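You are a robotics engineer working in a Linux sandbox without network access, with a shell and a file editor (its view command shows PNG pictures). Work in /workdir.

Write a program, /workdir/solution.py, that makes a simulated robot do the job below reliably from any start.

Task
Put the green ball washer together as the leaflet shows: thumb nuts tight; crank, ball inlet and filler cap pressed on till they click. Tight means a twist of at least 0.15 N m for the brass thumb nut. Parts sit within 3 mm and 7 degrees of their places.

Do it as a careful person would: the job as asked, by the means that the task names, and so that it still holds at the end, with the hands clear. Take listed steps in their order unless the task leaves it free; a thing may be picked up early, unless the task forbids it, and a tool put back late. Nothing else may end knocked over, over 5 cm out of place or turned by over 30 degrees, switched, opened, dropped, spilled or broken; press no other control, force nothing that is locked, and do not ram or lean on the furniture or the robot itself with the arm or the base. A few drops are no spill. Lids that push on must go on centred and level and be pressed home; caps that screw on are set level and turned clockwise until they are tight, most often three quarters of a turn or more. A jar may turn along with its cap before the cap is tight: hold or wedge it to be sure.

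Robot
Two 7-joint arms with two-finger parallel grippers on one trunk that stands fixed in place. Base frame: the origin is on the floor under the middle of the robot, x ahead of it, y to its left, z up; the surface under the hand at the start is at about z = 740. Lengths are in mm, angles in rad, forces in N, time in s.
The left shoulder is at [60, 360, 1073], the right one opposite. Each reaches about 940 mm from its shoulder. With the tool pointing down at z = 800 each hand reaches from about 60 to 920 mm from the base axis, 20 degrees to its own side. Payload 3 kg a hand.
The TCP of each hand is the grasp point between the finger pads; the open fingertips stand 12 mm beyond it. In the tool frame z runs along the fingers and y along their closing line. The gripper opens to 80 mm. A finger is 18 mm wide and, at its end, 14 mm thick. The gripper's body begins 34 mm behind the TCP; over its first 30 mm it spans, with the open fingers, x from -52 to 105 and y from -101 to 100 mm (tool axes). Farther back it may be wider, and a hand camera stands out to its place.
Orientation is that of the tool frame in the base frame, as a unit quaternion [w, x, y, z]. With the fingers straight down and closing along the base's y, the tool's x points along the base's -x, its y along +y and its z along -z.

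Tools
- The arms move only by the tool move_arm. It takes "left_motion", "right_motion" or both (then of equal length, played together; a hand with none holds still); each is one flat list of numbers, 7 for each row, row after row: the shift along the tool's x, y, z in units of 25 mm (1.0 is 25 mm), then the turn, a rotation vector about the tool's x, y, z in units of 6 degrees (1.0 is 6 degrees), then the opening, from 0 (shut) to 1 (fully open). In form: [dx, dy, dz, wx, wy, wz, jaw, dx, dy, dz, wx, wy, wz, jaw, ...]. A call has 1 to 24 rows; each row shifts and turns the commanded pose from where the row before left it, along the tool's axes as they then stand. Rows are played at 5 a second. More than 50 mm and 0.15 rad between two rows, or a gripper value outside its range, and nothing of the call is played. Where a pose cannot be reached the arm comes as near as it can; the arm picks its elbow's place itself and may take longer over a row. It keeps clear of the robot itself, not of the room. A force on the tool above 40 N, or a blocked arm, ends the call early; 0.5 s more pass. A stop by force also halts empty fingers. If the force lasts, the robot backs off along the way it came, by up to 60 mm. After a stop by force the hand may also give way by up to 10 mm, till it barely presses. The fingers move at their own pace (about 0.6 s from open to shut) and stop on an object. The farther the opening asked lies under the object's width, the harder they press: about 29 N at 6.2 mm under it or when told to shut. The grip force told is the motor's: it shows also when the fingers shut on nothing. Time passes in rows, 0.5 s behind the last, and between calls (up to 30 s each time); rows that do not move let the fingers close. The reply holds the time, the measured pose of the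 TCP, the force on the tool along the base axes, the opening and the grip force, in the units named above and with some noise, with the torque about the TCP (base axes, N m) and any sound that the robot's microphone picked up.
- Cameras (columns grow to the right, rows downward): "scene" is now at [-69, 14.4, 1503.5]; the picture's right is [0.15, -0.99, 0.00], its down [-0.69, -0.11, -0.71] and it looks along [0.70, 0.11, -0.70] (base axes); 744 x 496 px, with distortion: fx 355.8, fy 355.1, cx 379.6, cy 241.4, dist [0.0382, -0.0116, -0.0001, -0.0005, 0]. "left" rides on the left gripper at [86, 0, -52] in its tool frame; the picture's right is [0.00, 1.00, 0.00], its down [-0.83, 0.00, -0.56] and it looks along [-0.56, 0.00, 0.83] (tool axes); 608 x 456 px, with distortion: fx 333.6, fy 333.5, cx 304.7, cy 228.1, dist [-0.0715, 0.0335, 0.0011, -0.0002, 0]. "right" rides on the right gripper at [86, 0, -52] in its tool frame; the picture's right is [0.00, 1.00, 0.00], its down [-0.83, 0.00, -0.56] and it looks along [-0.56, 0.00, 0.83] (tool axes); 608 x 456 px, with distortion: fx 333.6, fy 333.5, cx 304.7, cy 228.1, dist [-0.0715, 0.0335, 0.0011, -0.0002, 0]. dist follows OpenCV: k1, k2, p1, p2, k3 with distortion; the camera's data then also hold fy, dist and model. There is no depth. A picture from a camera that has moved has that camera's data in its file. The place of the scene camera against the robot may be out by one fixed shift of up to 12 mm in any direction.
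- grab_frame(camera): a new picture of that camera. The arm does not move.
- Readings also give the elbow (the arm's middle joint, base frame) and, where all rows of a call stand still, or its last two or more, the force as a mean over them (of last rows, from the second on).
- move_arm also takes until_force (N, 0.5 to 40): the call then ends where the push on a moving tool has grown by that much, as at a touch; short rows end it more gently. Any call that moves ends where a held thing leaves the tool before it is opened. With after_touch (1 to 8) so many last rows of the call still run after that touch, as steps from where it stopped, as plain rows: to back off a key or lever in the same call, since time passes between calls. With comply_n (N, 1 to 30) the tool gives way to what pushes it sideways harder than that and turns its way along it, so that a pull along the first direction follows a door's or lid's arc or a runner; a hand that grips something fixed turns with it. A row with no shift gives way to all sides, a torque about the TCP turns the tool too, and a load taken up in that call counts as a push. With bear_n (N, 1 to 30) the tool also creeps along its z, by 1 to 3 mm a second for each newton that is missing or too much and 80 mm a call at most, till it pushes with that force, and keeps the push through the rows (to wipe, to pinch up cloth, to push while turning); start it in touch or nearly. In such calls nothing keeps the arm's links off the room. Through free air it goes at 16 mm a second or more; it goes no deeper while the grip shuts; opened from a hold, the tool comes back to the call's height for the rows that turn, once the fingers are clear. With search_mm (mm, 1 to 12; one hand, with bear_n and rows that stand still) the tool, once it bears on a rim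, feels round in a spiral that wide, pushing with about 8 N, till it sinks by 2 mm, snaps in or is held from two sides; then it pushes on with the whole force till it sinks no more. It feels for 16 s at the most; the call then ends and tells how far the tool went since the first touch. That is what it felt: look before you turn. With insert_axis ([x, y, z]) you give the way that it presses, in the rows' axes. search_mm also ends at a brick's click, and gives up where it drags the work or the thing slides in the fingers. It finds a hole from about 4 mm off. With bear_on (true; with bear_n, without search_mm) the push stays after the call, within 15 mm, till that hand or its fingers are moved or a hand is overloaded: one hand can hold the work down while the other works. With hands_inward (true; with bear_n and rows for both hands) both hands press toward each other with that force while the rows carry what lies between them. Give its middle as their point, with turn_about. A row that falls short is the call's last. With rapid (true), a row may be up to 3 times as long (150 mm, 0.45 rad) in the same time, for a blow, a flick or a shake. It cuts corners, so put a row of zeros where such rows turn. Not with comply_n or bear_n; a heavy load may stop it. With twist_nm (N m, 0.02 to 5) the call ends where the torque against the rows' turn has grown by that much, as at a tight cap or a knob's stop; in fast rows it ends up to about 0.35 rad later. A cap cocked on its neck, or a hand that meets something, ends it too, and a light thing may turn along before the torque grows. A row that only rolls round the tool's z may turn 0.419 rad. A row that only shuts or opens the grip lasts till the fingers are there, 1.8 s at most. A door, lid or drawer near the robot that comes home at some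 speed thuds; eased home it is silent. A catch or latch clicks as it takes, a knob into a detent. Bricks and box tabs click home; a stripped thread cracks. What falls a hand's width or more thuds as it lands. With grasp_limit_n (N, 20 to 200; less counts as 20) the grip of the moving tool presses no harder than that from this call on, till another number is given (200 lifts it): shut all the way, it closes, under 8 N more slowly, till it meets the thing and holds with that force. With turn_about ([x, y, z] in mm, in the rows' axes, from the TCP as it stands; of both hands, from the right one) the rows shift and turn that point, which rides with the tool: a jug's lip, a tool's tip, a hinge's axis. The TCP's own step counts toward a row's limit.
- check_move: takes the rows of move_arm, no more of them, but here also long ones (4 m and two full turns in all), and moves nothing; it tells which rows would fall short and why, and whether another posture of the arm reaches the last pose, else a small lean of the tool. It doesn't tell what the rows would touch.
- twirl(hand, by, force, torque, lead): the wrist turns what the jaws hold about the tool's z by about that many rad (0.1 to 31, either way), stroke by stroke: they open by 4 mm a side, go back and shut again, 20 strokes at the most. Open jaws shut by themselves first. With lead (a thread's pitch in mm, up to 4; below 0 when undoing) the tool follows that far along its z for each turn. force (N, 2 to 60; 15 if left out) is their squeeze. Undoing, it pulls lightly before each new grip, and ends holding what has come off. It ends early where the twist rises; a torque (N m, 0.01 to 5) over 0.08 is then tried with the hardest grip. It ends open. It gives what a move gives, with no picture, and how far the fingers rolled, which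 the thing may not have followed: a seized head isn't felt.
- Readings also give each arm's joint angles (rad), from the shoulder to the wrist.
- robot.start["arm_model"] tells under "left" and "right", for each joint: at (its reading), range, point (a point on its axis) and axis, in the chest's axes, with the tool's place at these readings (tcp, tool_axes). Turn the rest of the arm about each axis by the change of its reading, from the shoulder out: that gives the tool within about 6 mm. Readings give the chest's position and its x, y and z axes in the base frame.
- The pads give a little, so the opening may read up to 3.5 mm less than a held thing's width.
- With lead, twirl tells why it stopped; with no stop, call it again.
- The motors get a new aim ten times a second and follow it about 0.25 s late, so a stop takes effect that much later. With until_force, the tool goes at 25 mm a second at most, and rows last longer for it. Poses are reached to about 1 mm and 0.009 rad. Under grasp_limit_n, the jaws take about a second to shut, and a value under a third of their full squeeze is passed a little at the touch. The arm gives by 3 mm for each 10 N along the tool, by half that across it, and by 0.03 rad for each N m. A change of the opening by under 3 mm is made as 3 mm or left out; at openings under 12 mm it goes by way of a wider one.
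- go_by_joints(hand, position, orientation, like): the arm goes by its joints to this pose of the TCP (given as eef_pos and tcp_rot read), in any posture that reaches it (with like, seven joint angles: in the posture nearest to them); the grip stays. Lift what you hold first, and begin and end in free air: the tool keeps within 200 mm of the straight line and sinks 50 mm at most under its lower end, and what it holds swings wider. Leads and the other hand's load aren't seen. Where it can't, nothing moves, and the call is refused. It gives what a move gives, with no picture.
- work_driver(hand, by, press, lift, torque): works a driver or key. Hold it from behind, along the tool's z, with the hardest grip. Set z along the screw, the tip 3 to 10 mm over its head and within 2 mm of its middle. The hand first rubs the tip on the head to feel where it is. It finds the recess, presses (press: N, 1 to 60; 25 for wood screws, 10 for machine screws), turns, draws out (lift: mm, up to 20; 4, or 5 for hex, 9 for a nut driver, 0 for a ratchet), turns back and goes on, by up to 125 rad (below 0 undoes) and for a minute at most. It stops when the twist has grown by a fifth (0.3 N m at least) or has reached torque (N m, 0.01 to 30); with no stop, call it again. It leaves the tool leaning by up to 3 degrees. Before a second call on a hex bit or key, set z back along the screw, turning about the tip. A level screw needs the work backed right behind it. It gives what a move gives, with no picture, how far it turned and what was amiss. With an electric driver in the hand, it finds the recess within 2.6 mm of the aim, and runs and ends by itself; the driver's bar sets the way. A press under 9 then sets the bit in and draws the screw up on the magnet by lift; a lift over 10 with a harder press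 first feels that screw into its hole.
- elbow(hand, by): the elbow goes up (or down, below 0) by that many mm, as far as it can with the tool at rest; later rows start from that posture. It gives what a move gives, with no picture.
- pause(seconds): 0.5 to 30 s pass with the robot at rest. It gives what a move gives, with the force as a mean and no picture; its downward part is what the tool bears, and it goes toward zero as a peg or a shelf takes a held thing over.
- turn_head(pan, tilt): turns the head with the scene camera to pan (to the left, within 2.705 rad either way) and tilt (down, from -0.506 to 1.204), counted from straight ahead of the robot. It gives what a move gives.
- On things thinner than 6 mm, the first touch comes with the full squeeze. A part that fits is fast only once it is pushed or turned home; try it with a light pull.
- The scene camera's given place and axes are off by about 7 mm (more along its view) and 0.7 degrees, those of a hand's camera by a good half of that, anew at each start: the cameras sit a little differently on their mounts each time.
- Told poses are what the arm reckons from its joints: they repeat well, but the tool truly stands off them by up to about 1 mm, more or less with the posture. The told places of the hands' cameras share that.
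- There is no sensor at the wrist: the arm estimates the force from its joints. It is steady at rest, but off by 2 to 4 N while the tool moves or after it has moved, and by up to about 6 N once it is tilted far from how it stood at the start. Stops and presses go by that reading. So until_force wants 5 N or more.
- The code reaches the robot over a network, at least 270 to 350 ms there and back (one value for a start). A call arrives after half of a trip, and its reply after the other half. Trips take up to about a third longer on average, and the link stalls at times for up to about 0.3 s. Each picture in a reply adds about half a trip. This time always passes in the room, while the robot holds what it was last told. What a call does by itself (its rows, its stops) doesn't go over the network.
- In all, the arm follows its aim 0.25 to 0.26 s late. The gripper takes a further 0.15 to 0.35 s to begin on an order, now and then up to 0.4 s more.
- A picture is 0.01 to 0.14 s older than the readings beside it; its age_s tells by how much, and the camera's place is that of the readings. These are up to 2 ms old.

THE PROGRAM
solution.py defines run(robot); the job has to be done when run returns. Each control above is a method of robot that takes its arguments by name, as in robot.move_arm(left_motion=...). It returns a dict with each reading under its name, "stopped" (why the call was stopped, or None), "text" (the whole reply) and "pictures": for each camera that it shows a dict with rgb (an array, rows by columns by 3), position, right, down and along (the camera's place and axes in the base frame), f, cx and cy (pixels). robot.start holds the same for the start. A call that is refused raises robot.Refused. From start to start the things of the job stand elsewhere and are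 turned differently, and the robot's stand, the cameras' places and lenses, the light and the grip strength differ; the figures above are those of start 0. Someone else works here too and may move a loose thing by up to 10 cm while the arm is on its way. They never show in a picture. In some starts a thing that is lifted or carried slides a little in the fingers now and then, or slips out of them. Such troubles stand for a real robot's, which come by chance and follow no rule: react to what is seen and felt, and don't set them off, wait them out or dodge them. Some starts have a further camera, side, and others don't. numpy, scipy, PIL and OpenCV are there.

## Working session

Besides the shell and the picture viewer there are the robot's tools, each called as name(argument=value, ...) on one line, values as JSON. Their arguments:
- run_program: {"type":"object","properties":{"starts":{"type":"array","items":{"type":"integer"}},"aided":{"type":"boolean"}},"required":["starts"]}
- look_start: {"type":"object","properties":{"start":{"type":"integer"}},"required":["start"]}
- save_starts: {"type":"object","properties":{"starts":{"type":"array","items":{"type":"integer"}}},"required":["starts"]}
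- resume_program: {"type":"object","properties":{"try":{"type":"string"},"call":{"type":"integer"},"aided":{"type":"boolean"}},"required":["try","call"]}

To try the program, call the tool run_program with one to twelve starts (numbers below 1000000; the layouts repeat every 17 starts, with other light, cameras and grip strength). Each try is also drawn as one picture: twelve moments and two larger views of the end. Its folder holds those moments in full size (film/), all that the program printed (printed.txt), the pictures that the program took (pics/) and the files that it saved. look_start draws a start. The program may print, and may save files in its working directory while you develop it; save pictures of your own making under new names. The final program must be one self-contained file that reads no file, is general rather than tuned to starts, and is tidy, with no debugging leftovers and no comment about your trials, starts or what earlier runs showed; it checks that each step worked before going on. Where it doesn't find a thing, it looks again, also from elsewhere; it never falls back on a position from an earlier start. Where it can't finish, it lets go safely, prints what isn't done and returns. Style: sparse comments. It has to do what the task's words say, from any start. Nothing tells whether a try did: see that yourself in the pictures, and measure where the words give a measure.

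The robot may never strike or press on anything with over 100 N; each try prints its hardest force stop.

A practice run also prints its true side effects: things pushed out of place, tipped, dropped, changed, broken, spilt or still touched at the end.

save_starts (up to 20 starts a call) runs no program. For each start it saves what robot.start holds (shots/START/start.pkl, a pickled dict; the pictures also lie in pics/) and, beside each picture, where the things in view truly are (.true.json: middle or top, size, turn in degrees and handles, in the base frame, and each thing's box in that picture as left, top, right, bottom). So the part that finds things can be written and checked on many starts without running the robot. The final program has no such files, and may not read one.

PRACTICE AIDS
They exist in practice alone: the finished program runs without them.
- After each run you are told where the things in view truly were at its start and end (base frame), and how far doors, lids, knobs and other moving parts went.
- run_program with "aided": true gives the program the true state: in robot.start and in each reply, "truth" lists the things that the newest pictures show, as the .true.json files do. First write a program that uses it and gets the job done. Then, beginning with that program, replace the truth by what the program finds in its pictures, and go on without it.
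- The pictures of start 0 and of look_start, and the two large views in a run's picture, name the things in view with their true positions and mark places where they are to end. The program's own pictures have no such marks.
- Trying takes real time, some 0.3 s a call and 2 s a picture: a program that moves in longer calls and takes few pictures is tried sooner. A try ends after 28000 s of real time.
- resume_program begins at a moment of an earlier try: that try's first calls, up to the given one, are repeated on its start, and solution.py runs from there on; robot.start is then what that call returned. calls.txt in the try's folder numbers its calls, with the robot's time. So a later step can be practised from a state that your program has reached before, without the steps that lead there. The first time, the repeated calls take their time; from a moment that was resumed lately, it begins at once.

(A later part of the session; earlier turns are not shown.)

```bash
cd /workdir; cat src/e_find.py src/f_arm.py
```

```text
# ---------------------------------------------------------------- finding things

SUITS = np.eye(SLATE + 1, dtype=np.float32)    # how well a colour of a model goes with each colour class
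SUITS[PALE, BLACK], SUITS[SLATE, [BLUE, PALE, BLACK]] = 0.6, (1, 0.7, 0.7)

# A thing as it may be in a picture, how well its colours suit, and the share of its edges found.
Match = namedtuple('Match', 'thing colour share')


def slide_template(view, pieces, masks, box):
    """Slides the picture of (solid, pose) pieces over a box of pixels.

    masks[c] tells how well each pixel suits colour c, masks[TABLE] how well it suits the surround.
    Returns the best score and the shift in pixels that gives it.
    """
    local = [(solid, view.local(T)) for solid, T in pieces]
    uv = np.concatenate([view.project(apply(T, solid.corners)) for solid, T in local])
    scale = view.focal[0] / max(apply(local[-1][1], local[-1][0].middle)[2], 30)
    zoom = min(1.0, 70 / np.ptp(uv, axis=0).max())
    rim = max(2.0, 3 * scale * zoom)
    origin = np.floor(uv.min(0) - (rim + 2) / zoom)
    width, height = np.ceil((uv.max(0) - origin) * zoom + rim + 3).astype(int)
    drawn = np.zeros((height, width), np.uint8)
    for solid, T in local:
        view.paint(drawn, solid, T, origin=origin, zoom=zoom)
    body = (drawn > 0).astype(np.uint8)
    ring = cv2.dilate(body, disc(rim)) - body
    low, high = np.floor(np.multiply(box, zoom)).astype(int)
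    warp = np.c_[np.eye(2) / zoom, origin + low / zoom]
    total = 0
    areas = np.bincount(drawn.ravel())
    shares = np.sqrt(areas) / np.sqrt(areas[1:]).sum()
    for colour in np.flatnonzero(areas):
        shape = ring / max(ring.sum(), 1) if colour == TABLE else (drawn == colour) * shares[colour] / areas[colour]
        crop = cv2.warpAffine(masks[colour], warp, tuple(high - low + (width, height)),
                              flags=cv2.INTER_LINEAR | cv2.WARP_INVERSE_MAP, borderValue=0.4 * (colour != TABLE))
        total = total + cv2.matchTemplate(crop, shape.astype(np.float32), cv2.TM_CCORR)
    _, best, _, at = cv2.minMaxLoc(total)
    return best, (at + low) / zoom


def slide_pose(view, pieces, T, masks, box):
    """The score and the pose of the best match near T, for pieces given relative to T."""
    score, pixels = slide_template(view, [(solid, T @ P) for solid, P in pieces], masks, box)
    middle = apply(T @ pieces[-1][1], pieces[-1][0].middle)
    return score, shift(*view.on_level(view.pixels(middle) + pixels, middle[2])[0] - middle) @ T


def blobs(mask, least):
    count, _, stats, centres = cv2.connectedComponentsWithStats(mask.astype(np.uint8))
    return [(centres[i], stats[i]) for i in np.argsort(-stats[:, 4]) if i and stats[i, 4] >= least]


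class Sight:
    """What a view holds beyond the things that are already accounted for."""

    def __init__(self, view, known):
        self.view = view
        self.drawn = np.zeros(view.size[::-1], np.uint8)
        self.covered = np.zeros_like(self.drawn)
        for owner, solid, T in view.blockers:
            if not isinstance(owner, Thing):
                view.paint(self.covered, solid, T, 1)
        for thing in known:
            self.account(thing)

    def account(self, thing):
        self.view.paint(self.drawn, thing.kind.solid, self.view.local(thing.pose))

    def spare(self, colour):
        """Pixels of a colour that no known thing explains."""
        own = self.drawn > 0 if colour in (PALE, BLACK) else SUITS[self.drawn, colour] > 0
        taken = cv2.dilate(own.astype(np.uint8) | self.covered, disc(2))
        return (self.view.colours == colour) & (taken == 0)

    def masks(self, solid, key):
        """How well each pixel suits each colour of a solid, and the surround of one that is sought by a key colour."""
        classes = self.view.colours
        unsure = 0.45 * ((self.covered > 0) | (self.drawn > 0) & (classes != TABLE))
        masks = {}
        for colour in {*solid.colours, WOOD, RED}:
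            suits = sum(SUITS[colour, seen] * self.spare(seen) for seen in np.flatnonzero(SUITS[colour]))
            masks[colour] = np.maximum(suits, unsure).astype(np.float32)
        spill = self.spare(key)
        if key == PALE:
            spill = cv2.morphologyEx(spill.astype(np.uint8), cv2.MORPH_OPEN, disc(2))
        masks[TABLE] = -spill.astype(np.float32)
        return masks


def settle(view, owner, solid, T, spins):
    """Fits a thing that lies on the table; returns its pose and the share of its edges found."""
    middle = shift(*apply(T, solid.middle))
    before, after = view.local(middle), inv(middle) @ T
    reach = max(4, 0.11 * solid.radius)
    step = max(0.6, 1.2 * before[2, 3] / view.focal[0], reach / 9)
    swing = np.degrees(1.5 * step / solid.radius)
    moves = twists(spread(reach, step), spread(reach, step), 0, 0, 0, spread(max(7, 3 * swing) * spins, swing))
    middle = middle @ moves[edge_scores(view, owner, solid, before @ moves @ after).argmax()]

    def pose(x):
        return middle @ shift(x[0], x[1]) @ rz(x[2]) @ after

    slack = (4, 4, 8 if spins else 0.01)
    x, (share,) = fit_edges([(view, owner, solid, lambda x: view.local(pose(x)))], slack, (3, 2, 2))
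    return pose(x), share


def in_sight(view, owner, solid, T):
    """The share of a solid's near side that the view shows."""
    local = view.local(T)
    return view.shows(apply(local, solid.seen_skin(inv(local)[:3, 3], 120)[:, :3]), owner).mean()


def likeness(view, owner, solid, T):
    """The share of a solid's visible skin that has its colour in the picture."""
    skin = solid.seen_skin(inv(T)[:3, 3])
    points = apply(T, skin[:, :3])
    keep = view.shows(points, owner)
    u, v = np.round(view.project(points[keep])).astype(int).T
    seen, own = view.colours[v, u], skin[keep, 6].astype(int)
    mirrored = (own == PALE) * np.select([seen == TABLE, seen == GREEN], [0.5, 0], 1)
    return np.maximum(SUITS[own, seen] > 0, mirrored).sum() / (keep.sum() + 2)


def spot(sight, kind, stand, level, allowed):
    """Matches for a part that lies in a certain way at a certain height, among what a sight leaves unexplained."""
    view, solid, masks = sight.view, kind.solid, None
    scale = view.focal[0] / (view.pose[2, 3] - view.level)
    seeds = cv2.morphologyEx(sight.spare(stand.colour).astype(np.uint8), cv2.MORPH_OPEN, disc(max(1, 1.4 * scale)))
    middle = apply(stand.pose, solid.middle)
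    pieces = ([(stand.rest.solid, np.eye(4))] if stand.rest else []) + [(solid, stand.pose)]
    for centre, (left, top, width, height, area) in blobs(seeds, 25):
        at = view.on_level(centre, level + middle[2])[0]
        extent = 2 * solid.radius * view.focal[0] / np.linalg.norm(at - view.pose[:3, 3])
        if not allowed(at, 40) or not 0.02 < area / extent ** 2 < 4:
            continue
        masks = masks or sight.masks(solid, stand.colour)
        reach = np.array([width, height]) / 2 + extent * (0.4 if kind in (CRANK, SIGN) else 0.15)
        tries = [slide_pose(view, pieces, shift(*at[:2], level) @ rz(yaw) @ shift(*-middle[:2]), masks, (-reach, reach))
                 for yaw in kind.headings(stand.pose, 15)]
        tries.sort(key=lambda t: -t[0])
        for score, T in tries[:4]:
            if score > max(0.3, tries[0][0] - 0.12):
                T = slide_pose(view, pieces, T, masks, ((-6, -6), (6, 6)))[1]
                T, share = settle(view, None, solid, T @ stand.pose, kind.spins(stand.pose))
                base = T @ inv(stand.pose)
                if allowed(apply(T, solid.middle), 0):
                    thing = Thing(kind, T, 'loose', stand.rest and Thing(stand.rest, base, 'fixed'))
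                    yield Match(thing, slide_pose(view, pieces, base, masks, ((0, 0), (0, 0)))[0], share)


def face_flag(view, thing):
    """Turns the sign's pose round if the red flag shows on its blank side, or fails to show on its face."""
    eye = inv(view.local(thing.pose))[:3, 3]
    facing = thing.pose if eye[0] < 0 else thing.pose @ rz(180)
    points = apply(view.local(facing), np.array([(-2.1, y, z) for y in (0, -3, -6) for z in (52, 54, 56)]))
    if abs(unit(eye - 54 * Z)[0]) > 0.3 and view.shows(points, thing).all():
        u, v = np.round(view.project(points)).astype(int).T
        thing.pose = facing if np.mean(view.colours[v, u] == RED) > 0.3 else facing @ rz(180)


def tub_masks(view):
    masks = {c: (view.colours == c).astype(np.float32) for c in (GREEN, YELLOW)}
    masks[PALE], masks[TABLE] = np.full_like(masks[GREEN], 0.5), -masks[GREEN]
    return masks


def find_tub(view):
    """The tub in a view from afar, told from the lid by its yellow label."""
    masks, pieces, found = tub_masks(view), [(TUB.solid, np.eye(4))], []
    for centre, _ in blobs(view.colours == YELLOW, 40)[:6]:
        label = view.on_level(centre, view.level + 60)[0]
        if within_reach(label):
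            reach = 25 * view.focal / np.linalg.norm(label - view.pose[:3, 3])
            found += [slide_pose(view, pieces, shift(*label[:2], view.level) @ rz(yaw) @ shift(90), masks, (-reach, reach))
                      for yaw in spread(48, 4)]
    score, T = max(found, key=lambda f: f[0], default=(0, None))
    return T if score > 0.55 else None


def find_leaflet(view, tub):
    """The leaflet behind the tub, by its outline and its twelve figures."""
    light = np.log(view.tone[..., 0] + 8)
    ink = np.minimum(blur(cv2.morphologyEx(light, cv2.MORPH_CLOSE, disc(9)) - light, 1.5), 0.5)
    figures, gaps = (apply(ry(25), np.array([(0, y, z) for y in columns for z in (43, 129, 216)]))
                     for columns in ((-147, -48, 50, 149), (-198, -97, 1, 99, 198)))
    found = []
    for yaw in spread(20, 2):
        poses = tub.pose @ shift(200) @ twists(spread(90, 4), spread(300, 5), 0, 0, 0, yaw)
        dark, blank = (view.sample(ink, view.pixels(points @ poses[0, :3, :3].T + poses[:, None, :3, 3])).mean(1)
                       for points in (figures, gaps))
        score = edge_scores(view, None, LEAFLET.solid, view.local(poses)) + 2 * (dark - blank)
        found.append((score.max(), poses[score.argmax()]))
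    return max(found, key=lambda f: f[0])[1]


def within_reach(point, margin=0):
    return 400 - margin < point[0] < 980 + margin and -620 - margin < point[1] < 720 + margin


# ---------------------------------------------------------------- arms

WRIST_BALL = 52.0


class Trouble(Exception):
    """A step did not work out."""


class Stuck(Exception):
    """The job cannot go on."""


class Chain:
    """The joints of one arm."""

    def __init__(self, model, chest, side):
        self.side = side
        self.rest, self.limits = np.array(model['at']), np.array(model['range'])
        self.limits[3, 0] = 0.48
        self.points = apply(chest, np.array(model['point']))
        self.axes = unit(np.array(model['axis']) @ chest[:3, :3].T)
        self.tool = chest @ pose_of(model['tcp'], np.transpose(model['tool_axes']))

    def frames(self, q):
        turns = Rotation.from_rotvec(((q - self.rest)[..., None] * self.axes).reshape(-1, 3)).as_matrix().reshape(-1, 7, 3, 3)
        R, t, points, axes = np.tile(np.eye(3), (len(q), 1, 1)), np.zeros((len(q), 3)), [], []
        for i in range(7):
            points.append(R @ self.points[i] + t)
            axes.append(R @ self.axes[i])
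            R = R @ turns[:, i]
            t = points[-1] - R @ self.points[i]
        return R @ self.tool[:3, :3], R @ self.tool[:3, 3] + t, np.stack(points, 1), np.stack(axes, 1)

    def pose(self, q):
        R, t, _, _ = self.frames(q[None])
        return pose_of(t[0], R[0])

    def clearance(self, q, cloud):
        """The least gap, in some postures, between a cloud and the balls that enclose the wrist and the near forearm."""
        R, tool, points, axes = self.frames(np.reshape(q, (-1, 7)))
        along, knuckle, forearm, inner = R[..., 2], points[:, 5], self.side * axes[:, 4], -self.side * axes[:, 5]
        spine = [tool - 247 * along, tool - 157 * along, tool - 207 * along, knuckle - 8 * inner, knuckle + 85 * inner,
                 knuckle + 170 * forearm + 20 * inner, knuckle + 260 * forearm]
        centres = np.concatenate([np.linspace(a, b, 5) for a, b in zip(spine, spine[1:])]).reshape(-1, 3)
        high = cloud[cloud[:, 2] > centres[:, 2].min() - WRIST_BALL - 30]
        return cdist(high, centres).min(initial=np.inf) - WRIST_BALL

    def solve(self, goals):
        """Joint angles, elbow up, for each tool pose, and a cost that is infinite where it is out of reach."""
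        goals = np.reshape(goals, (-1, 4, 4))
        q = np.tile([0, 0.4, 0, 1.5, 0, 1.2, 0.0], (len(goals), 1))
        away = goals[:, :3, 3] - self.points[0]
        q[:, 0] = np.arctan2(away[:, 1], away[:, 0]) * self.axes[0, 2]
        R, _, _, axes = self.frames(q)
        q[:, 6] = np.arctan2((np.cross(R[..., 0], goals[:, :3, 0]) * axes[:, 6]).sum(1), (R[..., 0] * goals[:, :3, 0]).sum(1))
        free = [0, 1, 3, 4, 5, 6]
        for _ in range(22):
            R, p, points, axes = self.frames(q)
            miss = np.c_[(goals[:, :3, 3] - p) / 300, Rotation.from_matrix(goals[:, :3, :3] @ R.transpose(0, 2, 1)).as_rotvec()]
            J = np.concatenate([np.cross(axes, p[:, None] - points) / 300, axes], 2)[:, free]
            step = np.linalg.solve(J @ J.transpose(0, 2, 1) + 1e-3 * np.eye(6), J @ miss[..., None])[..., 0]
            q[:, free] += step / np.maximum(1, np.abs(step).max(1, keepdims=True) / 0.4)
            q[:, :6] = np.clip(q[:, :6], *self.limits[:6].T)
        q[:, 6] = (q[:, 6] - self.limits[6].mean() + np.pi) % (2 * np.pi) + self.limits[6].mean() - np.pi
        room = np.minimum(q - self.limits[:, 0], self.limits[:, 1] - q).min(1)
        cost = 40 * np.maximum(0, 0.5 - room) + 2 * np.abs(q[:, 4]) + 0.8 * np.abs(q[:, 6])
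        return q, np.where((np.linalg.norm(miss, axis=1) < 0.003) & (room > 0.12), cost, np.inf)


def line(start, goal, speed, turn_rate=38.0):
    """Poses along a straight move, one for each fifth of a second."""
    count = max(1, int(np.ceil(5 * max(distance(start, goal) / speed, angle(start, goal) / turn_rate))))
    steps = np.r_[0.35, 0.7, np.ones(count - 2), 0.7, 0.35] if speed > 40 and count > 1 else np.ones(count)
    return [between(start, goal, part) for part in np.cumsum(steps) / steps.sum()]


class Arm:
    """One arm: what it reads, where its camera sits and what it holds."""

    def __init__(self, robot, name):
        self.robot, self.name = robot, name
        start = robot.start
        self.side = 1 if name == 'left' else -1
        chest = pose_of(start['chest position'], np.transpose(start['chest axes']))
        self.chain = Chain(start['arm_model'][name], chest, self.side)
        self.read(start)
        self.aim, self.jaw = self.pose, 80.0
        self.mount, self.camera_error = inv(self.pose) @ View(start['pictures'][name]).told, np.eye(4)
        self.bias, self.hue = np.zeros(3), None
        self.held = self.grip = self.width = self.least = self.origin = self.first_look = None
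        self.parked = self.clicked = False

    def read(self, reply):
        w, *xyz = reply[self.name + '_tcp_rot']
        self.pose = pose_of(reply[self.name + '_eef_pos'], Rotation.from_quat([*xyz, w]).as_matrix())
        self.force = np.array(reply[self.name + '_wrist_force'])
        self.moment = np.array(reply[self.name + '_moment'])  #dbg
        self.opening = reply[self.name + '_opening']
        self.joints = np.array(reply[self.name + '_joint angles'])
        if re.search('heard:.*(snap|click)', reply['text']):
            self.clicked = True
        return reply

    def lost_grip(self):
        return self.opening < self.least

    @property
    def hand(self):
        return Hand(max(self.jaw, self.opening), self.held and (self.held.kind.solid, self.grip))

    def play(self, poses, touching=False, **how):
        """Runs through poses, one a row, from the pose last aimed at. Returns why it stopped early, or None."""
        for first in range(0, len(poses), 24):
            path = [self.aim, *poses[first:first + 24]]
            steps = [inv(a) @ b for a, b in zip(path, path[1:])]
            rows = [float(v) for step in steps for v in (*step[:3, 3] / 25, *rotvec(step) / rad(6), self.jaw / 80)]
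            try:
                stopped = self.read(self.robot.move_arm(**{self.name + '_motion': rows}, **how))['stopped']
            except self.robot.Refused as refusal:
                raise Trouble(f'a move was refused: {refusal}') from None
            if stopped:
                fine = [between(a, b, part) for a, b in zip(path, path[1:]) for part in np.linspace(0, 1, 12)]
                near = min(fine, key=lambda T: distance(T, self.pose) + angle(T, self.pose))
                self.aim = near if 'until_force' in how and distance(near, self.pose) < 3 else self.pose
            elif not touching and (distance(path[-1], self.pose) > 6 or angle(path[-1], self.pose) > 5):
                self.aim, stopped = self.pose, 'fell short'
            else:
                self.aim = between(path[-1], self.pose, 0 if touching else 0.4)
            if self.held and ('left the tool' in str(stopped) or self.lost_grip()):
                self.opening = 0.0
                raise Trouble(f'the {self.held.kind.name} slipped out of the fingers')
            if stopped:
                return stopped
        return None

    def move(self, goal, speed=120.0, **how):
        return self.play(line(self.aim, goal, speed), **how)

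    def feel(self, goal, force=12.0, speed=25.0):
        """Moves slowly till a touch; returns how far from the goal it ended."""
        self.move(goal, speed, touching=True, until_force=force)
        return distance(self.pose, goal)

    def search(self, way, width):
        """Feels round on a rim for the hole."""
        self.play([self.aim] * 3, True, bear_n=6, search_mm=width, insert_axis=[float(v) for v in way @ self.aim[:3, :3]])
        self.aim = self.pose

    def rise(self, height):
        clear = shift(z=min(height, 20)) @ self.aim
        self.play(line(self.aim, clear, 30) + line(clear, shift(z=height) @ self.aim, 80))

    def wrist_passes(self, cloud, depth):
        """Whether the wrist stays clear when the hand sinks that far, if need be with the elbow raised."""
        if self.chain.clearance(self.joints, cloud + depth * Z) < 8:
            self.read(self.robot.elbow(hand=self.name, by=200))
        return self.chain.clearance(self.joints, cloud + depth * Z) > 3

    def swing(self, goal):
        """Goes to a pose by the joints, into the usual posture."""
        x, y, z, w = Rotation.from_matrix(goal[:3, :3]).as_quat().tolist()
        try:
            self.read(self.robot.go_by_joints(hand=self.name, position=goal[:3, 3].tolist(), orientation=[w, x, y, z],
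                                              like=self.chain.solve(goal)[0][0].tolist()))
        except self.robot.Refused as refusal:
            raise Trouble(f'a move was refused: {refusal}') from None
        self.aim = self.pose

    def set_jaw(self, opening):
        if opening != self.jaw:
            self.jaw = float(np.clip(opening, 0, 80))
            self.play([self.aim], touching=True)

    def line_up(self, goal, way):
        """Comes to a goal from one side till the reading is in line with it, since the arm sticks in tiny moves."""
        aim = goal
        for _ in range(4):
            back = shift(*5 * way) @ aim
            self.play(line(self.aim, back, 25) + line(back, aim, 25), touching=True)
            miss = np.cross(way, np.cross((goal - self.pose)[:3, 3], way))
            if np.linalg.norm(miss) < 0.35:
                break
            aim = shift(*0.7 * miss) @ aim
```

```bash
cd /workdir; cat src/g_bench.py
```

```text
# ---------------------------------------------------------------- the bench

CLEAR = 85.0    # above this height no loose part stands in the way


class Bench:
    """What is known of the table, and the looking and moving that go by it."""

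    def __init__(self, robot):
        self.robot = robot
        self.arms = [Arm(robot, 'left'), Arm(robot, 'right')]
        self.level = 740.0
        self.things, self.mistakes, self.ground = [], [], []
        self.upset, self.shunned = set(), Counter()
        self.tub = self.leaflet = None
        self.place = None    # where the washer belongs, while it is moved aside

    def standing(self):
        return [t for t in self.things if t.state != 'held'] + [t.rest for t in self.things if t.rest]

    def loose(self, kind):
        return [t for t in self.things if t.kind is kind and t.state == 'loose']

    def assembly(self):
        return [t for t in self.things if t is self.tub or t.state == 'seated']

    def washer(self):
        """The tub, and the lid once it is on."""
        return [t for t in self.assembly() if t.kind in (TUB, LID)]

    def cloud(self, *but):
        clouds = [apply(t.pose, t.kind.solid.cloud) for t in self.standing() if t not in but]
        return np.concatenate(clouds + [np.zeros((0, 3))]).astype(np.float32)

    def leave_rest(self, thing):
        self.things.append(thing.rest)
        thing.rest = None

    def lose(self, thing):
        self.things.remove(thing)
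        self.mistakes.append((thing.kind, thing.middle))
        self.upset.add(thing.kind)

    # ------------------------------------------------------------ moving

    def tracks(self, arm, goal):
        """Ways over the table to a goal, the best first. A part is carried round the open tub, not over it."""
        ends = np.array([arm.aim[:2, 3], goal[:2, 3]])
        if not arm.held or arm.held.kind is LID or len(self.washer()) > 1:
            return [ends]
        ring = apply(self.tub.pose, np.array([(0, -90, 0), (-125, -85, 0), (-125, 85, 0), (0, 90, 0)]))

        def cost(track):
            points = np.concatenate([np.linspace(a, b, 40) for a, b in zip(track, track[1:])])
            x, y, _ = np.abs(apply(inv(self.tub.pose), np.c_[points, points[:, 0]])).T
            return np.linalg.norm(np.diff(points, axis=0), axis=1) @ np.where((x < 95) & (y < 62), 9, 1)[1:] + 40 * len(track)

        detours = [np.r_[ends[:1], ring[a:b, :2][::way], ends[1:]] for b in range(5) for a in range(b) for way in (1, -1)]
        return [track for track in sorted(detours, key=cost)[:4] if cost(track) < cost(ends)] + [ends]

    def route(self, arm, goal):
        """Waypoints up and across, to above a goal, that keep the hand clear of everything known."""
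        hand, cloud, start = arm.hand, self.cloud(), arm.aim
        q = arm.chain.solve([start, goal])[0]
        winding = abs(q[0, 6] - q[1, 6]) > 2
        halfway = arm.chain.pose(q.mean(0)) if winding else between(start, goal, 0.5)
        for track in self.tracks(arm, goal):
            marks = np.cumsum(np.r_[0, np.linalg.norm(np.diff(track, axis=0), axis=1) + 1e-6])
            marks /= marks[-1]
            parts = np.union1d(marks, [0.5] * int(winding))
            turned = [between(start, halfway, 2 * p) if p < 0.5 else between(halfway, goal, 2 * p - 1) for p in parts]
            for height in self.level + np.arange(CLEAR, 400, 15):
                heights = np.interp(parts, (0, 1), np.maximum(height, (start[2, 3], goal[2, 3])))
                places = np.c_[np.interp(parts, marks, track[:, 0]), np.interp(parts, marks, track[:, 1]), heights]
                way = [placed(T, place) for T, place in zip(turned, places)]
                poses = way + [T for leg in zip(way, way[1:]) for T in line(*leg, 39, 20)[1::2]]
                if all(hand.clearance(T, cloud, self.level + CLEAR - 24) > 18 for T in poses):
                    q, costs = arm.chain.solve(poses)
                    if len(track) > 2 and np.isinf(costs[1:len(way) - 1]).any():
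                        break
                    if arm.chain.clearance(q, cloud) > 22:
                        return way
        raise Trouble('no free way for the arm')

    def travel(self, arm, goal, alone=True):
        for other in self.arms:
            if alone and other is not arm:
                self.park(other)
        arm.parked = False
        for again in (True, False):
            way = self.route(arm, goal)
            poses = line(arm.aim, way[0], 90) if distance(arm.aim, way[0]) > 1 else []
            stopped = arm.play(poses + [T for leg in zip(way, way[1:]) for T in line(*leg, 170)])
            if stopped != 'fell short' or not again:
                break
            self.unwind(arm)
        if stopped:
            raise Trouble('the arm did not get there')
        if distance(way[-1], goal) > 1 and arm.feel(goal) > 4:
            arm.move(shift(z=30) @ arm.aim, 40)
            raise Trouble('something is in the way')

    def parking(self, arm):
        return shift(430, 470 * arm.side, self.level + 280) @ DOWN

    def park(self, arm):
        if not arm.parked:
            way = [arm.aim, *self.route(arm, self.parking(arm)), self.parking(arm)]
            if arm.play([T for leg in zip(way, way[1:]) if not np.allclose(*leg) for T in line(*leg, 150)]) == 'fell short':
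                self.unwind(arm)
            arm.parked = True

    def unwind(self, arm):
        """Frees an arm that has run into the ends of its joints: well up, then by the joints to its parking place."""
        arm.move(shift(z=max(0, self.level + 310 - arm.aim[2, 3])) @ arm.aim, 60)
        if arm.pose[2, 3] > self.level + 250:
            arm.swing(self.parking(arm))

    def stand_off(self, arm, target, reach, yaw=0.0, lean=10.0):
        """Takes the camera to look at a point from about that distance and heading."""
        hand, cloud = arm.hand, self.cloud()
        ways = sorted(((turned, leaned, farther) for turned in spread(90, 15) for leaned in spread(30, 10) for farther in (0, 50)),
                      key=lambda w: abs(w[0]) + abs(w[1]) + w[2])
        poses = []
        for turned, leaned, farther in ways:
            camera = rz(yaw + turned) @ ry(lean + leaned) @ DOWN @ arm.mount
            poses.append(placed(camera, target - (reach + farther) * camera[:3, 2]) @ inv(arm.mount))
        for pose, q, cost in zip(poses, *arm.chain.solve(poses)):
            if cost < 8 and hand.clearance(pose, cloud, self.level + CLEAR - 24) > 20 and arm.chain.clearance(q, cloud) > 28:
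                self.travel(arm, pose)
                return True
        return False

    # ------------------------------------------------------------ looking

    def look(self, arm):
        view = View(self.robot.grab_frame(camera=arm.name)['pictures'][arm.name], self.level, arm.hue)
        view.pose = shift(*arm.bias) @ view.told @ arm.camera_error
        self.list_blockers(arm, view)
        return view

    def list_blockers(self, arm, view):
        tool = inv(arm.mount)
        view.blockers = [(arm, FINGER, tool @ rz(side) @ shift(y=arm.opening / 2)) for side in (0, 180)]
        view.blockers += [(t, t.kind.solid, view.local(t.pose)) for t in self.standing()]
        if arm.held:
            view.blockers.append((arm.held, arm.held.kind.solid, tool @ arm.grip))

    def find_fixtures(self):
        """The tub and the leaflet, roughly, from the head."""
        for arm in self.arms:
            self.park(arm)
        for pan in (None, 0.0, 0.4, -0.4):
            if pan is not None:
                self.robot.turn_head(pan=pan, tilt=0.75)
            view = View(self.robot.grab_frame(camera='scene')['pictures']['scene'], self.level)
            pose = find_tub(view)
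            if pose is not None:
                self.tub = Thing(TUB, pose, 'fixed')
                self.leaflet = Thing(LEAFLET, find_leaflet(view, self.tub), 'fixed')
                self.things = [self.tub, self.leaflet]
                return
        raise Trouble('the tub was not found')

    def sight_washer(self, view):
        """Likely poses of the tub within some centimetres of where it is thought to be."""
        bodies, masks, T = self.washer(), tub_masks(view), self.tub.pose
        pieces = [(t.kind.solid, inv(T) @ t.pose) for t in bodies]
        for reach, yaws in ((110, spread(16, 4)), (20, spread(4, 1))):
            T = max((slide_pose(view, pieces, T @ rz(yaw), masks, ((-reach, -reach), (reach, reach))) for yaw in yaws),
                    key=lambda t: t[0])[1]
        view.blockers = [blocker for blocker in view.blockers if blocker[0] not in self.assembly()]
        found = []
        for rise in (0, -3, 3) if len(bodies) == 1 else (0,):
            poses = T @ twists(spread(9, 1.5), spread(9, 1.5), rise, 0, 0, spread(4, 0.8))
            scores = edge_scores(view, None, pieces[-1][0], view.local(poses @ pieces[-1][1]))
            found.append(poses[scores.argmax()])
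        return found

    def find_fingers(self, arm, view):
        """Where the hand's camera sits, roughly, by how it sees the open fingers."""
        told = arm.mount @ inv(arm.camera_error)
        errors = twists(spread(12, 1.2), spread(12, 1.2), spread(14, 2), 0, 0, 0)
        view.blockers = []
        arm.camera_error = errors[edge_scores(view, arm, FINGER_MARKS, inv(told @ errors)).argmax()]
        arm.mount, view.pose = told @ arm.camera_error, view.told @ arm.camera_error
        self.list_blockers(arm, view)

    def calibrate(self, arm):
        """Learns where the hand's camera truly sits, and where the tub stands, from several views of the tub."""
        views, tubs, tools = [], [], []
        for reach, yaw, lean in ((320, 0, 15), (230, 70, 0), (240, -95, 5), (250, -170, 25), (230, 0, -10), (280, -45, 0), (280, 30, 20)):
            if len(views) < 5 and self.stand_off(arm, self.tub.middle, reach, yaw * arm.side, lean):
                view = self.look(arm)
                if not views:
                    self.find_fingers(arm, view)
                T, share = max((fit_pose(view, self.tub, view.local(pose), (4, 4, 4, 1, 1, 2), (5, 3, 2, 2))
                                for pose in self.sight_washer(view)), key=lambda fit: fit[1])
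                if share > 0.55:
                    arm.hue = view.hue
                    views.append(view)
                    tubs.append(T)
                    tools.append(arm.pose)
                    seen = shift(*(view.pose @ T)[:2, 3], self.level) @ rz(heading(view.pose @ T))
                    self.leaflet.pose, self.tub.pose = shift(*(seen - self.tub.pose)[:3, 3]) @ self.leaflet.pose, seen
        if len(views) < 3:
            raise Trouble('the tub was not seen well')
        # The camera's told place is off the tool's by a fixed shift in the room, besides its mount.
        apart = np.concatenate([(tool - view.told)[:3, 3] for tool, view in zip(tools, views)] + [np.zeros(3)])
        terms = [np.c_[np.eye(3), tool[:3, :3]] for tool in tools] + [np.eye(3, 6) * (0.2, 0.2, 1, 0, 0, 0)]
        arm.bias = np.linalg.lstsq(np.concatenate(terms), apart, rcond=None)[0][:3]
        for view in views:
            view.told = shift(*arm.bias) @ view.told
        told = np.mean([inv(tool) @ view.told for tool, view in zip(tools, views)], 0)
        told = pose_of(told[:3, 3], told[:3, :3])
        rough, corners = self.tub.pose, np.array(list(np.ndindex(2, 2, 2))) * (180, 110, 100) - (90, 55, 0)

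        def tub(x):
            return rough @ shift(*x[6:9]) @ rz(x[9])

        def misses(x):
            apart = [apply(view.told @ twist(x) @ T, corners) - apply(tub(x), corners) for view, T in zip(views, tubs)]
            return np.r_[np.ravel(apart), x / slack]

        slack = np.array([4, 4, 4, 0.5, 0.5, 0.5, 30, 30, 2, 10])
        x = least_squares(misses, np.zeros(10), loss='soft_l1').x
        for view in views:
            view.blockers = view.blockers[:2]
        sightings = [(view, None, TUB.solid, lambda x, v=view: inv(v.told @ twist(x)) @ tub(x)) for view in views]
        x, _ = fit_edges(sightings, slack, (3, 2), x)
        sightings += [(view, arm, FINGER_MARKS, lambda x: inv(told @ twist(x))) for view in views]
        x, shares = fit_edges(sightings, slack, (4, 3, 2), x)
        if np.mean(shares) < 0.65:
            raise Trouble('the views of the tub do not agree')
        arm.camera_error, arm.mount = twist(x), told @ twist(x)
        self.leaflet.pose = shift(*(tub(x) - rough)[:3, 3]) @ self.leaflet.pose
        self.tub.pose, self.level = tub(x), tub(x)[2, 3]
        for view in views:
            view.pose = view.told @ arm.camera_error
            self.list_blockers(arm, view)
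        poses = self.leaflet.pose @ twists(spread(27, 1.5), spread(16, 2), 0, 0, 0, spread(5, 0.5))
        self.leaflet.pose = poses[sum(edge_scores(view, self.leaflet, LEAFLET.solid, view.local(poses)) for view in views).argmax()]

    def move_washer(self, motion):
        for thing in self.assembly():
            thing.pose = motion @ thing.pose

    def track_washer(self, view, point):
        """Brings the washer's pose up to date from a view, truest round a point on it; tells whether it was seen."""
        about = self.tub.pose @ shift(*point)
        bodies = self.washer()

        def moved(x):
            return about @ shift(*x[:2]) @ rz(x[2]) @ inv(about)

        x, shares = fit_edges([(view, t, t.kind.solid, lambda x, t=t: view.local(moved(x) @ t.pose)) for t in bodies],
                              (2, 2, 0.5), (8, 5, 3, 2, 2))
        print('     washer', x, np.round(shares, 2))  #dbg
        if max(shares) > 0.35:
            self.move_washer(moved(x))
            [note(view, t, view.local(t.pose)) for t in bodies]  #dbg
        return max(shares) > 0.35

    def refind_washer(self, arm):
        """Looks at the whole washer, which may have been pushed."""
        for yaw in (0, 60, -60):
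            if self.stand_off(arm, self.tub.middle, 300, yaw, 15):
                view = self.look(arm)
                motion = self.sight_washer(view)[0] @ inv(self.tub.pose)
                self.move_washer(motion)
                self.list_blockers(arm, view)
                if self.track_washer(view, 0 * Z):
                    return
                self.move_washer(inv(motion))

    def on_lid(self, point, margin):
        lids = [t for t in self.things if t.kind is LID and t.state != 'held']
        return any((np.abs(apply(inv(t.pose), point)[:2]) < np.add((88, 71), margin)).all() for t in lids)

    def on_table(self, point, margin):
        """Whether a part could lie on the table at a point: in reach, beside the tub and the lid, and before the leaflet."""
        x, y, _ = apply(inv(self.leaflet.pose), point)
        beside = (np.abs(apply(inv(self.tub.pose), point)[:2]) > np.subtract((95, 70), margin)).any()
        return within_reach(point, margin) and beside and not self.on_lid(point, -margin) and not (x > margin and abs(y) < 210)

    def observe(self, arm):
        """Checks the loose things that the hand's camera shows, and looks for the missing ones."""
        view = self.look(arm)
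        eye, confirmed, unsure = view.pose[:3, 3], [], []
        for thing in [t for t in self.things if t.state == 'loose']:
            solid, reach = thing.kind.solid, np.linalg.norm(thing.middle - eye)
            shown = in_sight(view, thing, solid, thing.pose) if reach < 330 else 0
            if shown > 0.7:
                pose, thing.share = settle(view, thing, solid, thing.pose, thing.kind.spins(thing.pose))
                there = thing.share > max(0.4, 0.7 - 0.45 * likeness(view, thing, solid, view.local(pose)))
                if there and reach < 1.2 * thing.range:
                    thing.pose = pose
                if there and reach / shown ** 3 > 0.75 * thing.range:
                    thing.range = min(reach / shown ** 3, thing.range)
                    confirmed.append(thing)
                else:
                    self.things.remove(thing)
                    unsure.append((thing, there))
        self.list_blockers(arm, view)
        awaited = [stand.rest for kind in self.missing() for stand in kind.stands]
        sight = Sight(view, [t for t in self.standing() if t.kind not in awaited])
        for kind in PARTS:
            confirmed += self.pick_out(sight, kind)
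            for thing, there in [entry for entry in unsure if entry[0].kind is kind]:
                twin = next((t for t in confirmed if np.linalg.norm(t.middle - thing.middle) < max(15, kind.solid.radius / 3)), None)
                if twin is None and there and kind in self.missing():
                    self.things.append(thing)
                    confirmed.append(thing)
                    sight.account(thing)
                elif twin is None:
                    self.mistakes.append((kind, thing.middle))
                elif there and twin.kind is kind and thing.share > twin.share + 0.05:
                    twin.pose, twin.rest = thing.pose, thing.rest
        for thing in confirmed:
            if thing.kind is SIGN:
                face_flag(view, thing)
        return confirmed

    def pick_out(self, sight, kind):
        """Adds the missing parts of a kind that a sight shows well; one that was upset may lie anyhow."""
        view, found = sight.view, []
        stands, floors = kind.stands[:1], [(self.level, self.on_table)]
        if kind in self.upset:
            stands = kind.stands
            floors += [(t.pose[2, 3] + 5, self.on_lid) for t in self.standing() if t.kind is LID]
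        for _ in range(kind.count + 2):
            if kind not in self.missing():
                break
            taken = [t.middle for t in self.standing() if t.kind.count]
            matches = [match for stand in stands for floor in floors for match in spot(sight, kind, stand, *floor)
                       if all(np.linalg.norm(match.thing.middle - point) > 12 for point in taken)]
            thing, colour, share = max(matches, key=lambda m: m.colour + m.share, default=(None, 0, 0))
            spotted(view, matches)  #dbg
            if colour + share < 1.15:
                break
            reach, shown = np.linalg.norm(thing.middle - view.pose[:3, 3]), in_sight(view, None, kind.solid, thing.pose)
            doubtful = any(k is kind and np.linalg.norm(p - thing.middle) < 8 for k, p in self.mistakes)
            usual = kind.stands[0].pose[2, :3] @ thing.pose[2, :3] > 0.9
            if colour > 0.5 and reach < (220 if doubtful else 420) and shown > (0.7 if usual else 0.85):
                thing.range, thing.share = reach / shown ** 3, share
                self.things.append(thing)
                if self.on_table(thing.middle, 0) or kind is LID:
                    self.ground += [thing.middle[:2] + 12 * np.array(way) for way in ((1, 0), (-1, 0), (0, 1), (0, -1))]
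                found.append(thing)
            for t in filter(None, (thing.rest, thing)):
                sight.account(t)
                view.blockers.append((t, t.kind.solid, view.local(t.pose)))
        return found

    def missing(self):
        return [kind for kind in PARTS if sum(t.kind is kind for t in self.things) < kind.count]

    def lookouts(self, arm):
        """Where to look for parts on an arm's side: point, distance and heading, the likeliest first."""
        x, y, z = self.tub.pose[:3, 3]
        for ahead, aside, reach, yaw in ((-70, 250, 290, 0), (70, 240, 290, 0), (70, 130, 240, -45), (-110, 130, 240, -30),
                                         (0, 400, 280, 0), (110, 330, 240, 30), (-120, 330, 240, 30), (-150, 0, 240, 0)):
            yield np.array([x + ahead, y + aside * arm.side, z]), reach, yaw * arm.side

    def survey(self, arm, first, last):
        for lookout in list(self.lookouts(arm))[first:last]:
            if self.missing() and self.stand_off(arm, *lookout):
                self.observe(arm)

    def look_anew(self, kind):
        """Takes a fresh look at the loose parts of a kind, which may lie otherwise than was thought."""
        self.upset.add(kind)
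        for thing in self.loose(kind):
            arm, thing.range = self.arms[int(thing.middle[1] < self.tub.pose[1, 3])], np.inf
            arm.jaw = 80
            if self.stand_off(arm, thing.middle, 200):
                self.observe(arm)

    def seek(self, kind):
        """Looks for a part that is not where it was: first close by, then everywhere."""
        near = next((point for lost, point in self.mistakes[::-1] if lost is kind), self.tub.middle)
        arms = sorted(self.arms, key=lambda arm: arm.side * (self.tub.pose[1, 3] - near[1]))
        close = [(arms[0], (np.r_[near[:2], self.level], reach, yaw * arms[0].side))
                 for reach, yaw in ((270, 0), (230, -70), (230, 70))]
        for count, (arm, lookout) in enumerate(close + [(arm, lookout) for arm in arms for lookout in self.lookouts(arm)]):
            if kind not in self.missing():
                break
            if count:
                self.upset.add(kind)
            arm.jaw = 80
            if self.stand_off(arm, *lookout):
                self.observe(arm)
```

```bash
cd /workdir; cat src/h_plan.py
```

```text
# ---------------------------------------------------------------- planning

REGRIP = 14.0    # what setting a part down on the way costs, in the units of Chain.solve

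# A way to have a hand on a part: its cost, the part's pose at rest, the tool's pose, and whether that is in the seat.
Way = namedtuple('Way', 'cost pose tool seated')
Plan = namedtuple('Plan', 'cost thing arm grip start stop')


def room_for(bench, tool, opening, cloud, drop=0.0):
    """How much higher than a pose the hand must stop to have room, and the gap that is left."""
    hand = bare_hand(round(opening))
    for rise in np.arange(0, drop + 1, 2.0):
        gap = hand.clearance(shift(z=rise) @ tool, cloud, bench.level - 2, 12)
        if gap > 2.2 and (gap > 3.5 or rise > drop - 2):
            return rise, min(gap, *(hand.clearance(shift(z=rise + up) @ tool, cloud, bench.level, 12) for up in (15, 40)))
    return 0.0, 0.0


def leaning(solid, pose, tool):
    """The tool's pose with the part on one edge, so that the tool stands a little straighter and the part still settles right."""
    middle = shift(*apply(pose, solid.middle))
    lean = middle @ turn(rad(9) * unit(np.cross(Z, tool[:3, 2]))) @ inv(middle)
    return shift(z=apply(pose, solid.corners)[:, 2].min() - apply(lean @ pose, solid.corners)[:, 2].min()) @ lean @ tool


def ways_to(bench, kind, pose, cloud, grips, seat=None, putting=False):
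    """For each arm and grip, the cheapest way to have the hand on a part at a pose."""
    cloud = cloud[np.linalg.norm(cloud[:, :2] - pose[:2, 3], axis=1) < 350]
    options = []
    for part in [pose @ T for T in (seat.turns if seat else kind.alike)]:
        for grip in grips:
            tool = part @ grip.pose
            if tool[2, 2] < -0.5 and abs(tool[2, 1]) < 0.2 and (not grip.skewed or part[2, :3] @ grip.up > 0.99):
                options.append((grip, Way(grip.cost / 2, part, tool, seat is not None)))
                if putting and tool[2, 2] > -0.76 and not grip.skewed:
                    options.append((grip, Way(grip.cost / 2 + 3, part, leaning(kind.solid, part, tool), False)))
    ways, rooms = {}, {}
    arms = bench.arms[1:] if seat and kind is CRANK else bench.arms
    for arm in arms if options else ():
        q, costs = arm.chain.solve([shift(z=up) @ way.tool for _, way in options for up in (0, 90)])
        q, costs = q.reshape(-1, 2, 7), costs.reshape(-1, 2).max(1)
        for k in np.argsort(costs):
            grip, way = options[k]
            known = ways[arm, grip].cost if (arm, grip) in ways else np.inf
            if way.cost + costs[k] < known:
                if k not in rooms:
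                    rooms[k] = room_for(bench, way.tool, grip.width + (6 if seat else 12), cloud, seat.drop if seat else 0)
                rise, gap = rooms[k]
                cost = way.cost + costs[k] + 0.4 * rise + 0.5 * max(0, 8 - gap) + bench.shunned[arm, grip]
                if gap > 2 and cost < known:
                    wrist = arm.chain.clearance(q[k], cloud - rise * Z)
                    cost += 0.4 * max(0, 28 - wrist)
                    if wrist > 10 and cost < known:
                        ways[arm, grip] = way._replace(cost=cost)
    return ways


def free_spots(bench, thing, cloud, toward, count=5):
    """Places clear of a cloud among the parts, where there is surely table."""
    ground = np.array(bench.ground)
    grid = np.stack(np.meshgrid(*(np.arange(a, b, 20) for a, b in zip(ground.min(0), ground.max(0)))), -1).reshape(-1, 2)
    grid = grid[Delaunay(ground).find_simplex(grid) >= 0]
    low, high = (cKDTree(points[:, :2]).query(grid)[0] for points in (cloud, cloud[cloud[:, 2] > bench.level + 45]))
    merit = np.minimum(low, 70) + np.minimum(high, 110) - 0.25 * np.linalg.norm(grid - toward[:2], axis=1) - 0.2 * grid[:, 0]
    spots = []
    for k in np.argsort(-merit):
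        if low[k] > min(thing.kind.solid.radius, 35) + 18 and bench.on_table(np.r_[grid[k], bench.level], -30):
            if len(spots) < count and all(np.linalg.norm(grid[k] - other) > 70 for other in spots):
                spots.append(grid[k])
    return spots


def stopovers(bench, thing, toward, stands):
    """Poses in which a part could be set down on the way."""
    kind, cloud = thing.kind, bench.cloud(thing)
    if bench.place is not None:
        cloud = np.r_[cloud, apply(bench.place, TUB.solid.cloud)]
    others = cKDTree(cloud)
    poses = [shift(x, y, bench.level) @ rz(yaw) @ shift(*-apply(stand.pose, kind.solid.middle)[:2]) @ stand.pose
             for x, y in free_spots(bench, thing, cloud, toward)
             for stand in stands if stand.rest is None for yaw in kind.headings(stand.pose, 45)]
    return [pose for pose in poses if others.query(apply(pose, kind.solid.cloud[::4]))[0].min() > 18]


def cheapest(thing, here, onward):
    plans = [Plan(way.cost + onward[key].cost, thing, *key, way, onward[key]) for key, way in here.items() if key in onward]
    return min(plans, key=lambda plan: plan.cost, default=Plan(np.inf, *[None] * 5))


def by_stopovers(bench, thing, there, toward, thorough):
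    """The first carry of the cheapest way to a seat on which a part is set down and taken anew."""
    kind, cloud, onward = thing.kind, bench.cloud(thing), dict(there)
    here = ways_to(bench, kind, thing.pose, cloud, [*kind.grips, *kind.spare, *kind.skewed])
    grips = [grip for _, grip in [*there, *sorted(here, key=lambda key: here[key].cost)[:40]]]
    grips = list(dict.fromkeys(grips + [grip for grip in [*kind.grips, *kind.spare] if thorough]))
    poses = stopovers(bench, thing, toward, kind.stands if thorough else kind.stands[:1]) if here else []
    stops = [ways_to(bench, kind, pose, cloud, grips, putting=True) for pose in poses]
    for ways in stops * 3:
        flat = {key: way for key, way in ways.items() if np.allclose(way.tool, way.pose @ key[1].pose)}
        rest = REGRIP + cheapest(thing, flat, onward).cost
        for key, way in ways.items():
            if way.cost + rest < (onward[key].cost if key in onward else np.inf):
                onward[key] = way._replace(cost=way.cost + rest)
    return cheapest(thing, here, onward)


def plan_for(bench, seat):
    """The next carry on the best way from the table to a seat, or None."""
    kind, goal = seat.kind, bench.tub.pose @ seat.pose
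    strays = [thing for thing in bench.loose(kind) if thing is seat.thing or bench.on_lid(thing.middle, 0)]
    things = strays or bench.loose(kind)
    there = ways_to(bench, kind, goal, bench.cloud(*strays), kind.grips, seat)
    plans = [cheapest(thing, ways_to(bench, kind, thing.pose, bench.cloud(thing), kind.grips), there) for thing in things]
    for thorough, enough in ((False, 2 * REGRIP), (True, 1000)):
        if min(plan.cost for plan in plans) > enough:
            plans += [by_stopovers(bench, thing, there, goal[:3, 3], thorough) for thing in things]
    plan = min(plans, key=lambda plan: plan.cost)
    return plan if plan.thing else None


def slides_freely(bench, place):
    """Whether the washer can be dragged to a place without meeting anything or leaving the table."""
    points = np.concatenate([apply(t.pose, t.kind.solid.cloud) for t in bench.assembly()])
    others, step = cKDTree(bench.cloud(*bench.assembly())), (place - bench.tub.pose)[:3, 3]
    gaps = [others.query(points + part * step, distance_upper_bound=10)[0].min() for part in np.linspace(0, 1, 12)]
    return min(gaps[1:]) > min(6, gaps[0] - 1) and place[0, 3] > np.min(bench.ground, 0)[0] + 55


def better_place(bench, seat):
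    """A place for the washer from which it does not bar the way to a part, or None."""
    if bench.place is None:
        bench.place = bench.tub.pose
    for ahead in (-45, -95, 45):
        place = bench.place @ shift(ahead)
        if distance(place, bench.tub.pose) > 15 and slides_freely(bench, place):
            step = shift(*(place - bench.tub.pose)[:3, 3])
            bench.move_washer(step)
            plan = plan_for(bench, seat)
            bench.move_washer(inv(step))
            if plan:
                return place
    return None


def swing_of(bench, arm, tool, nut):
    """How far, either way from now, the hand can go round a nut, given the tool's pose for each angle."""
    turns = spread(240, 10)
    poses = [tool(turned) for turned in turns]
    q, cost = arm.chain.solve(poses)
    cloud, ends = bench.cloud(nut), []
    for step in (1, -1):
        k = len(turns) // 2
        while (0 <= k + step < len(turns) and np.isfinite(cost[k + step]) and np.abs(q[k + step] - q[k]).max() < 0.4
               and bare_hand(30).clearance(poses[k + step], cloud, bench.level) > 1.5
               and arm.chain.clearance(q[k + step], cloud) > 18):
            k += step
        ends.append(turns[k])
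    extra = max(0, ends[0] - ends[1] - 240) / 2
    return max(0, ends[0] - extra), min(0, ends[1] + extra)
```

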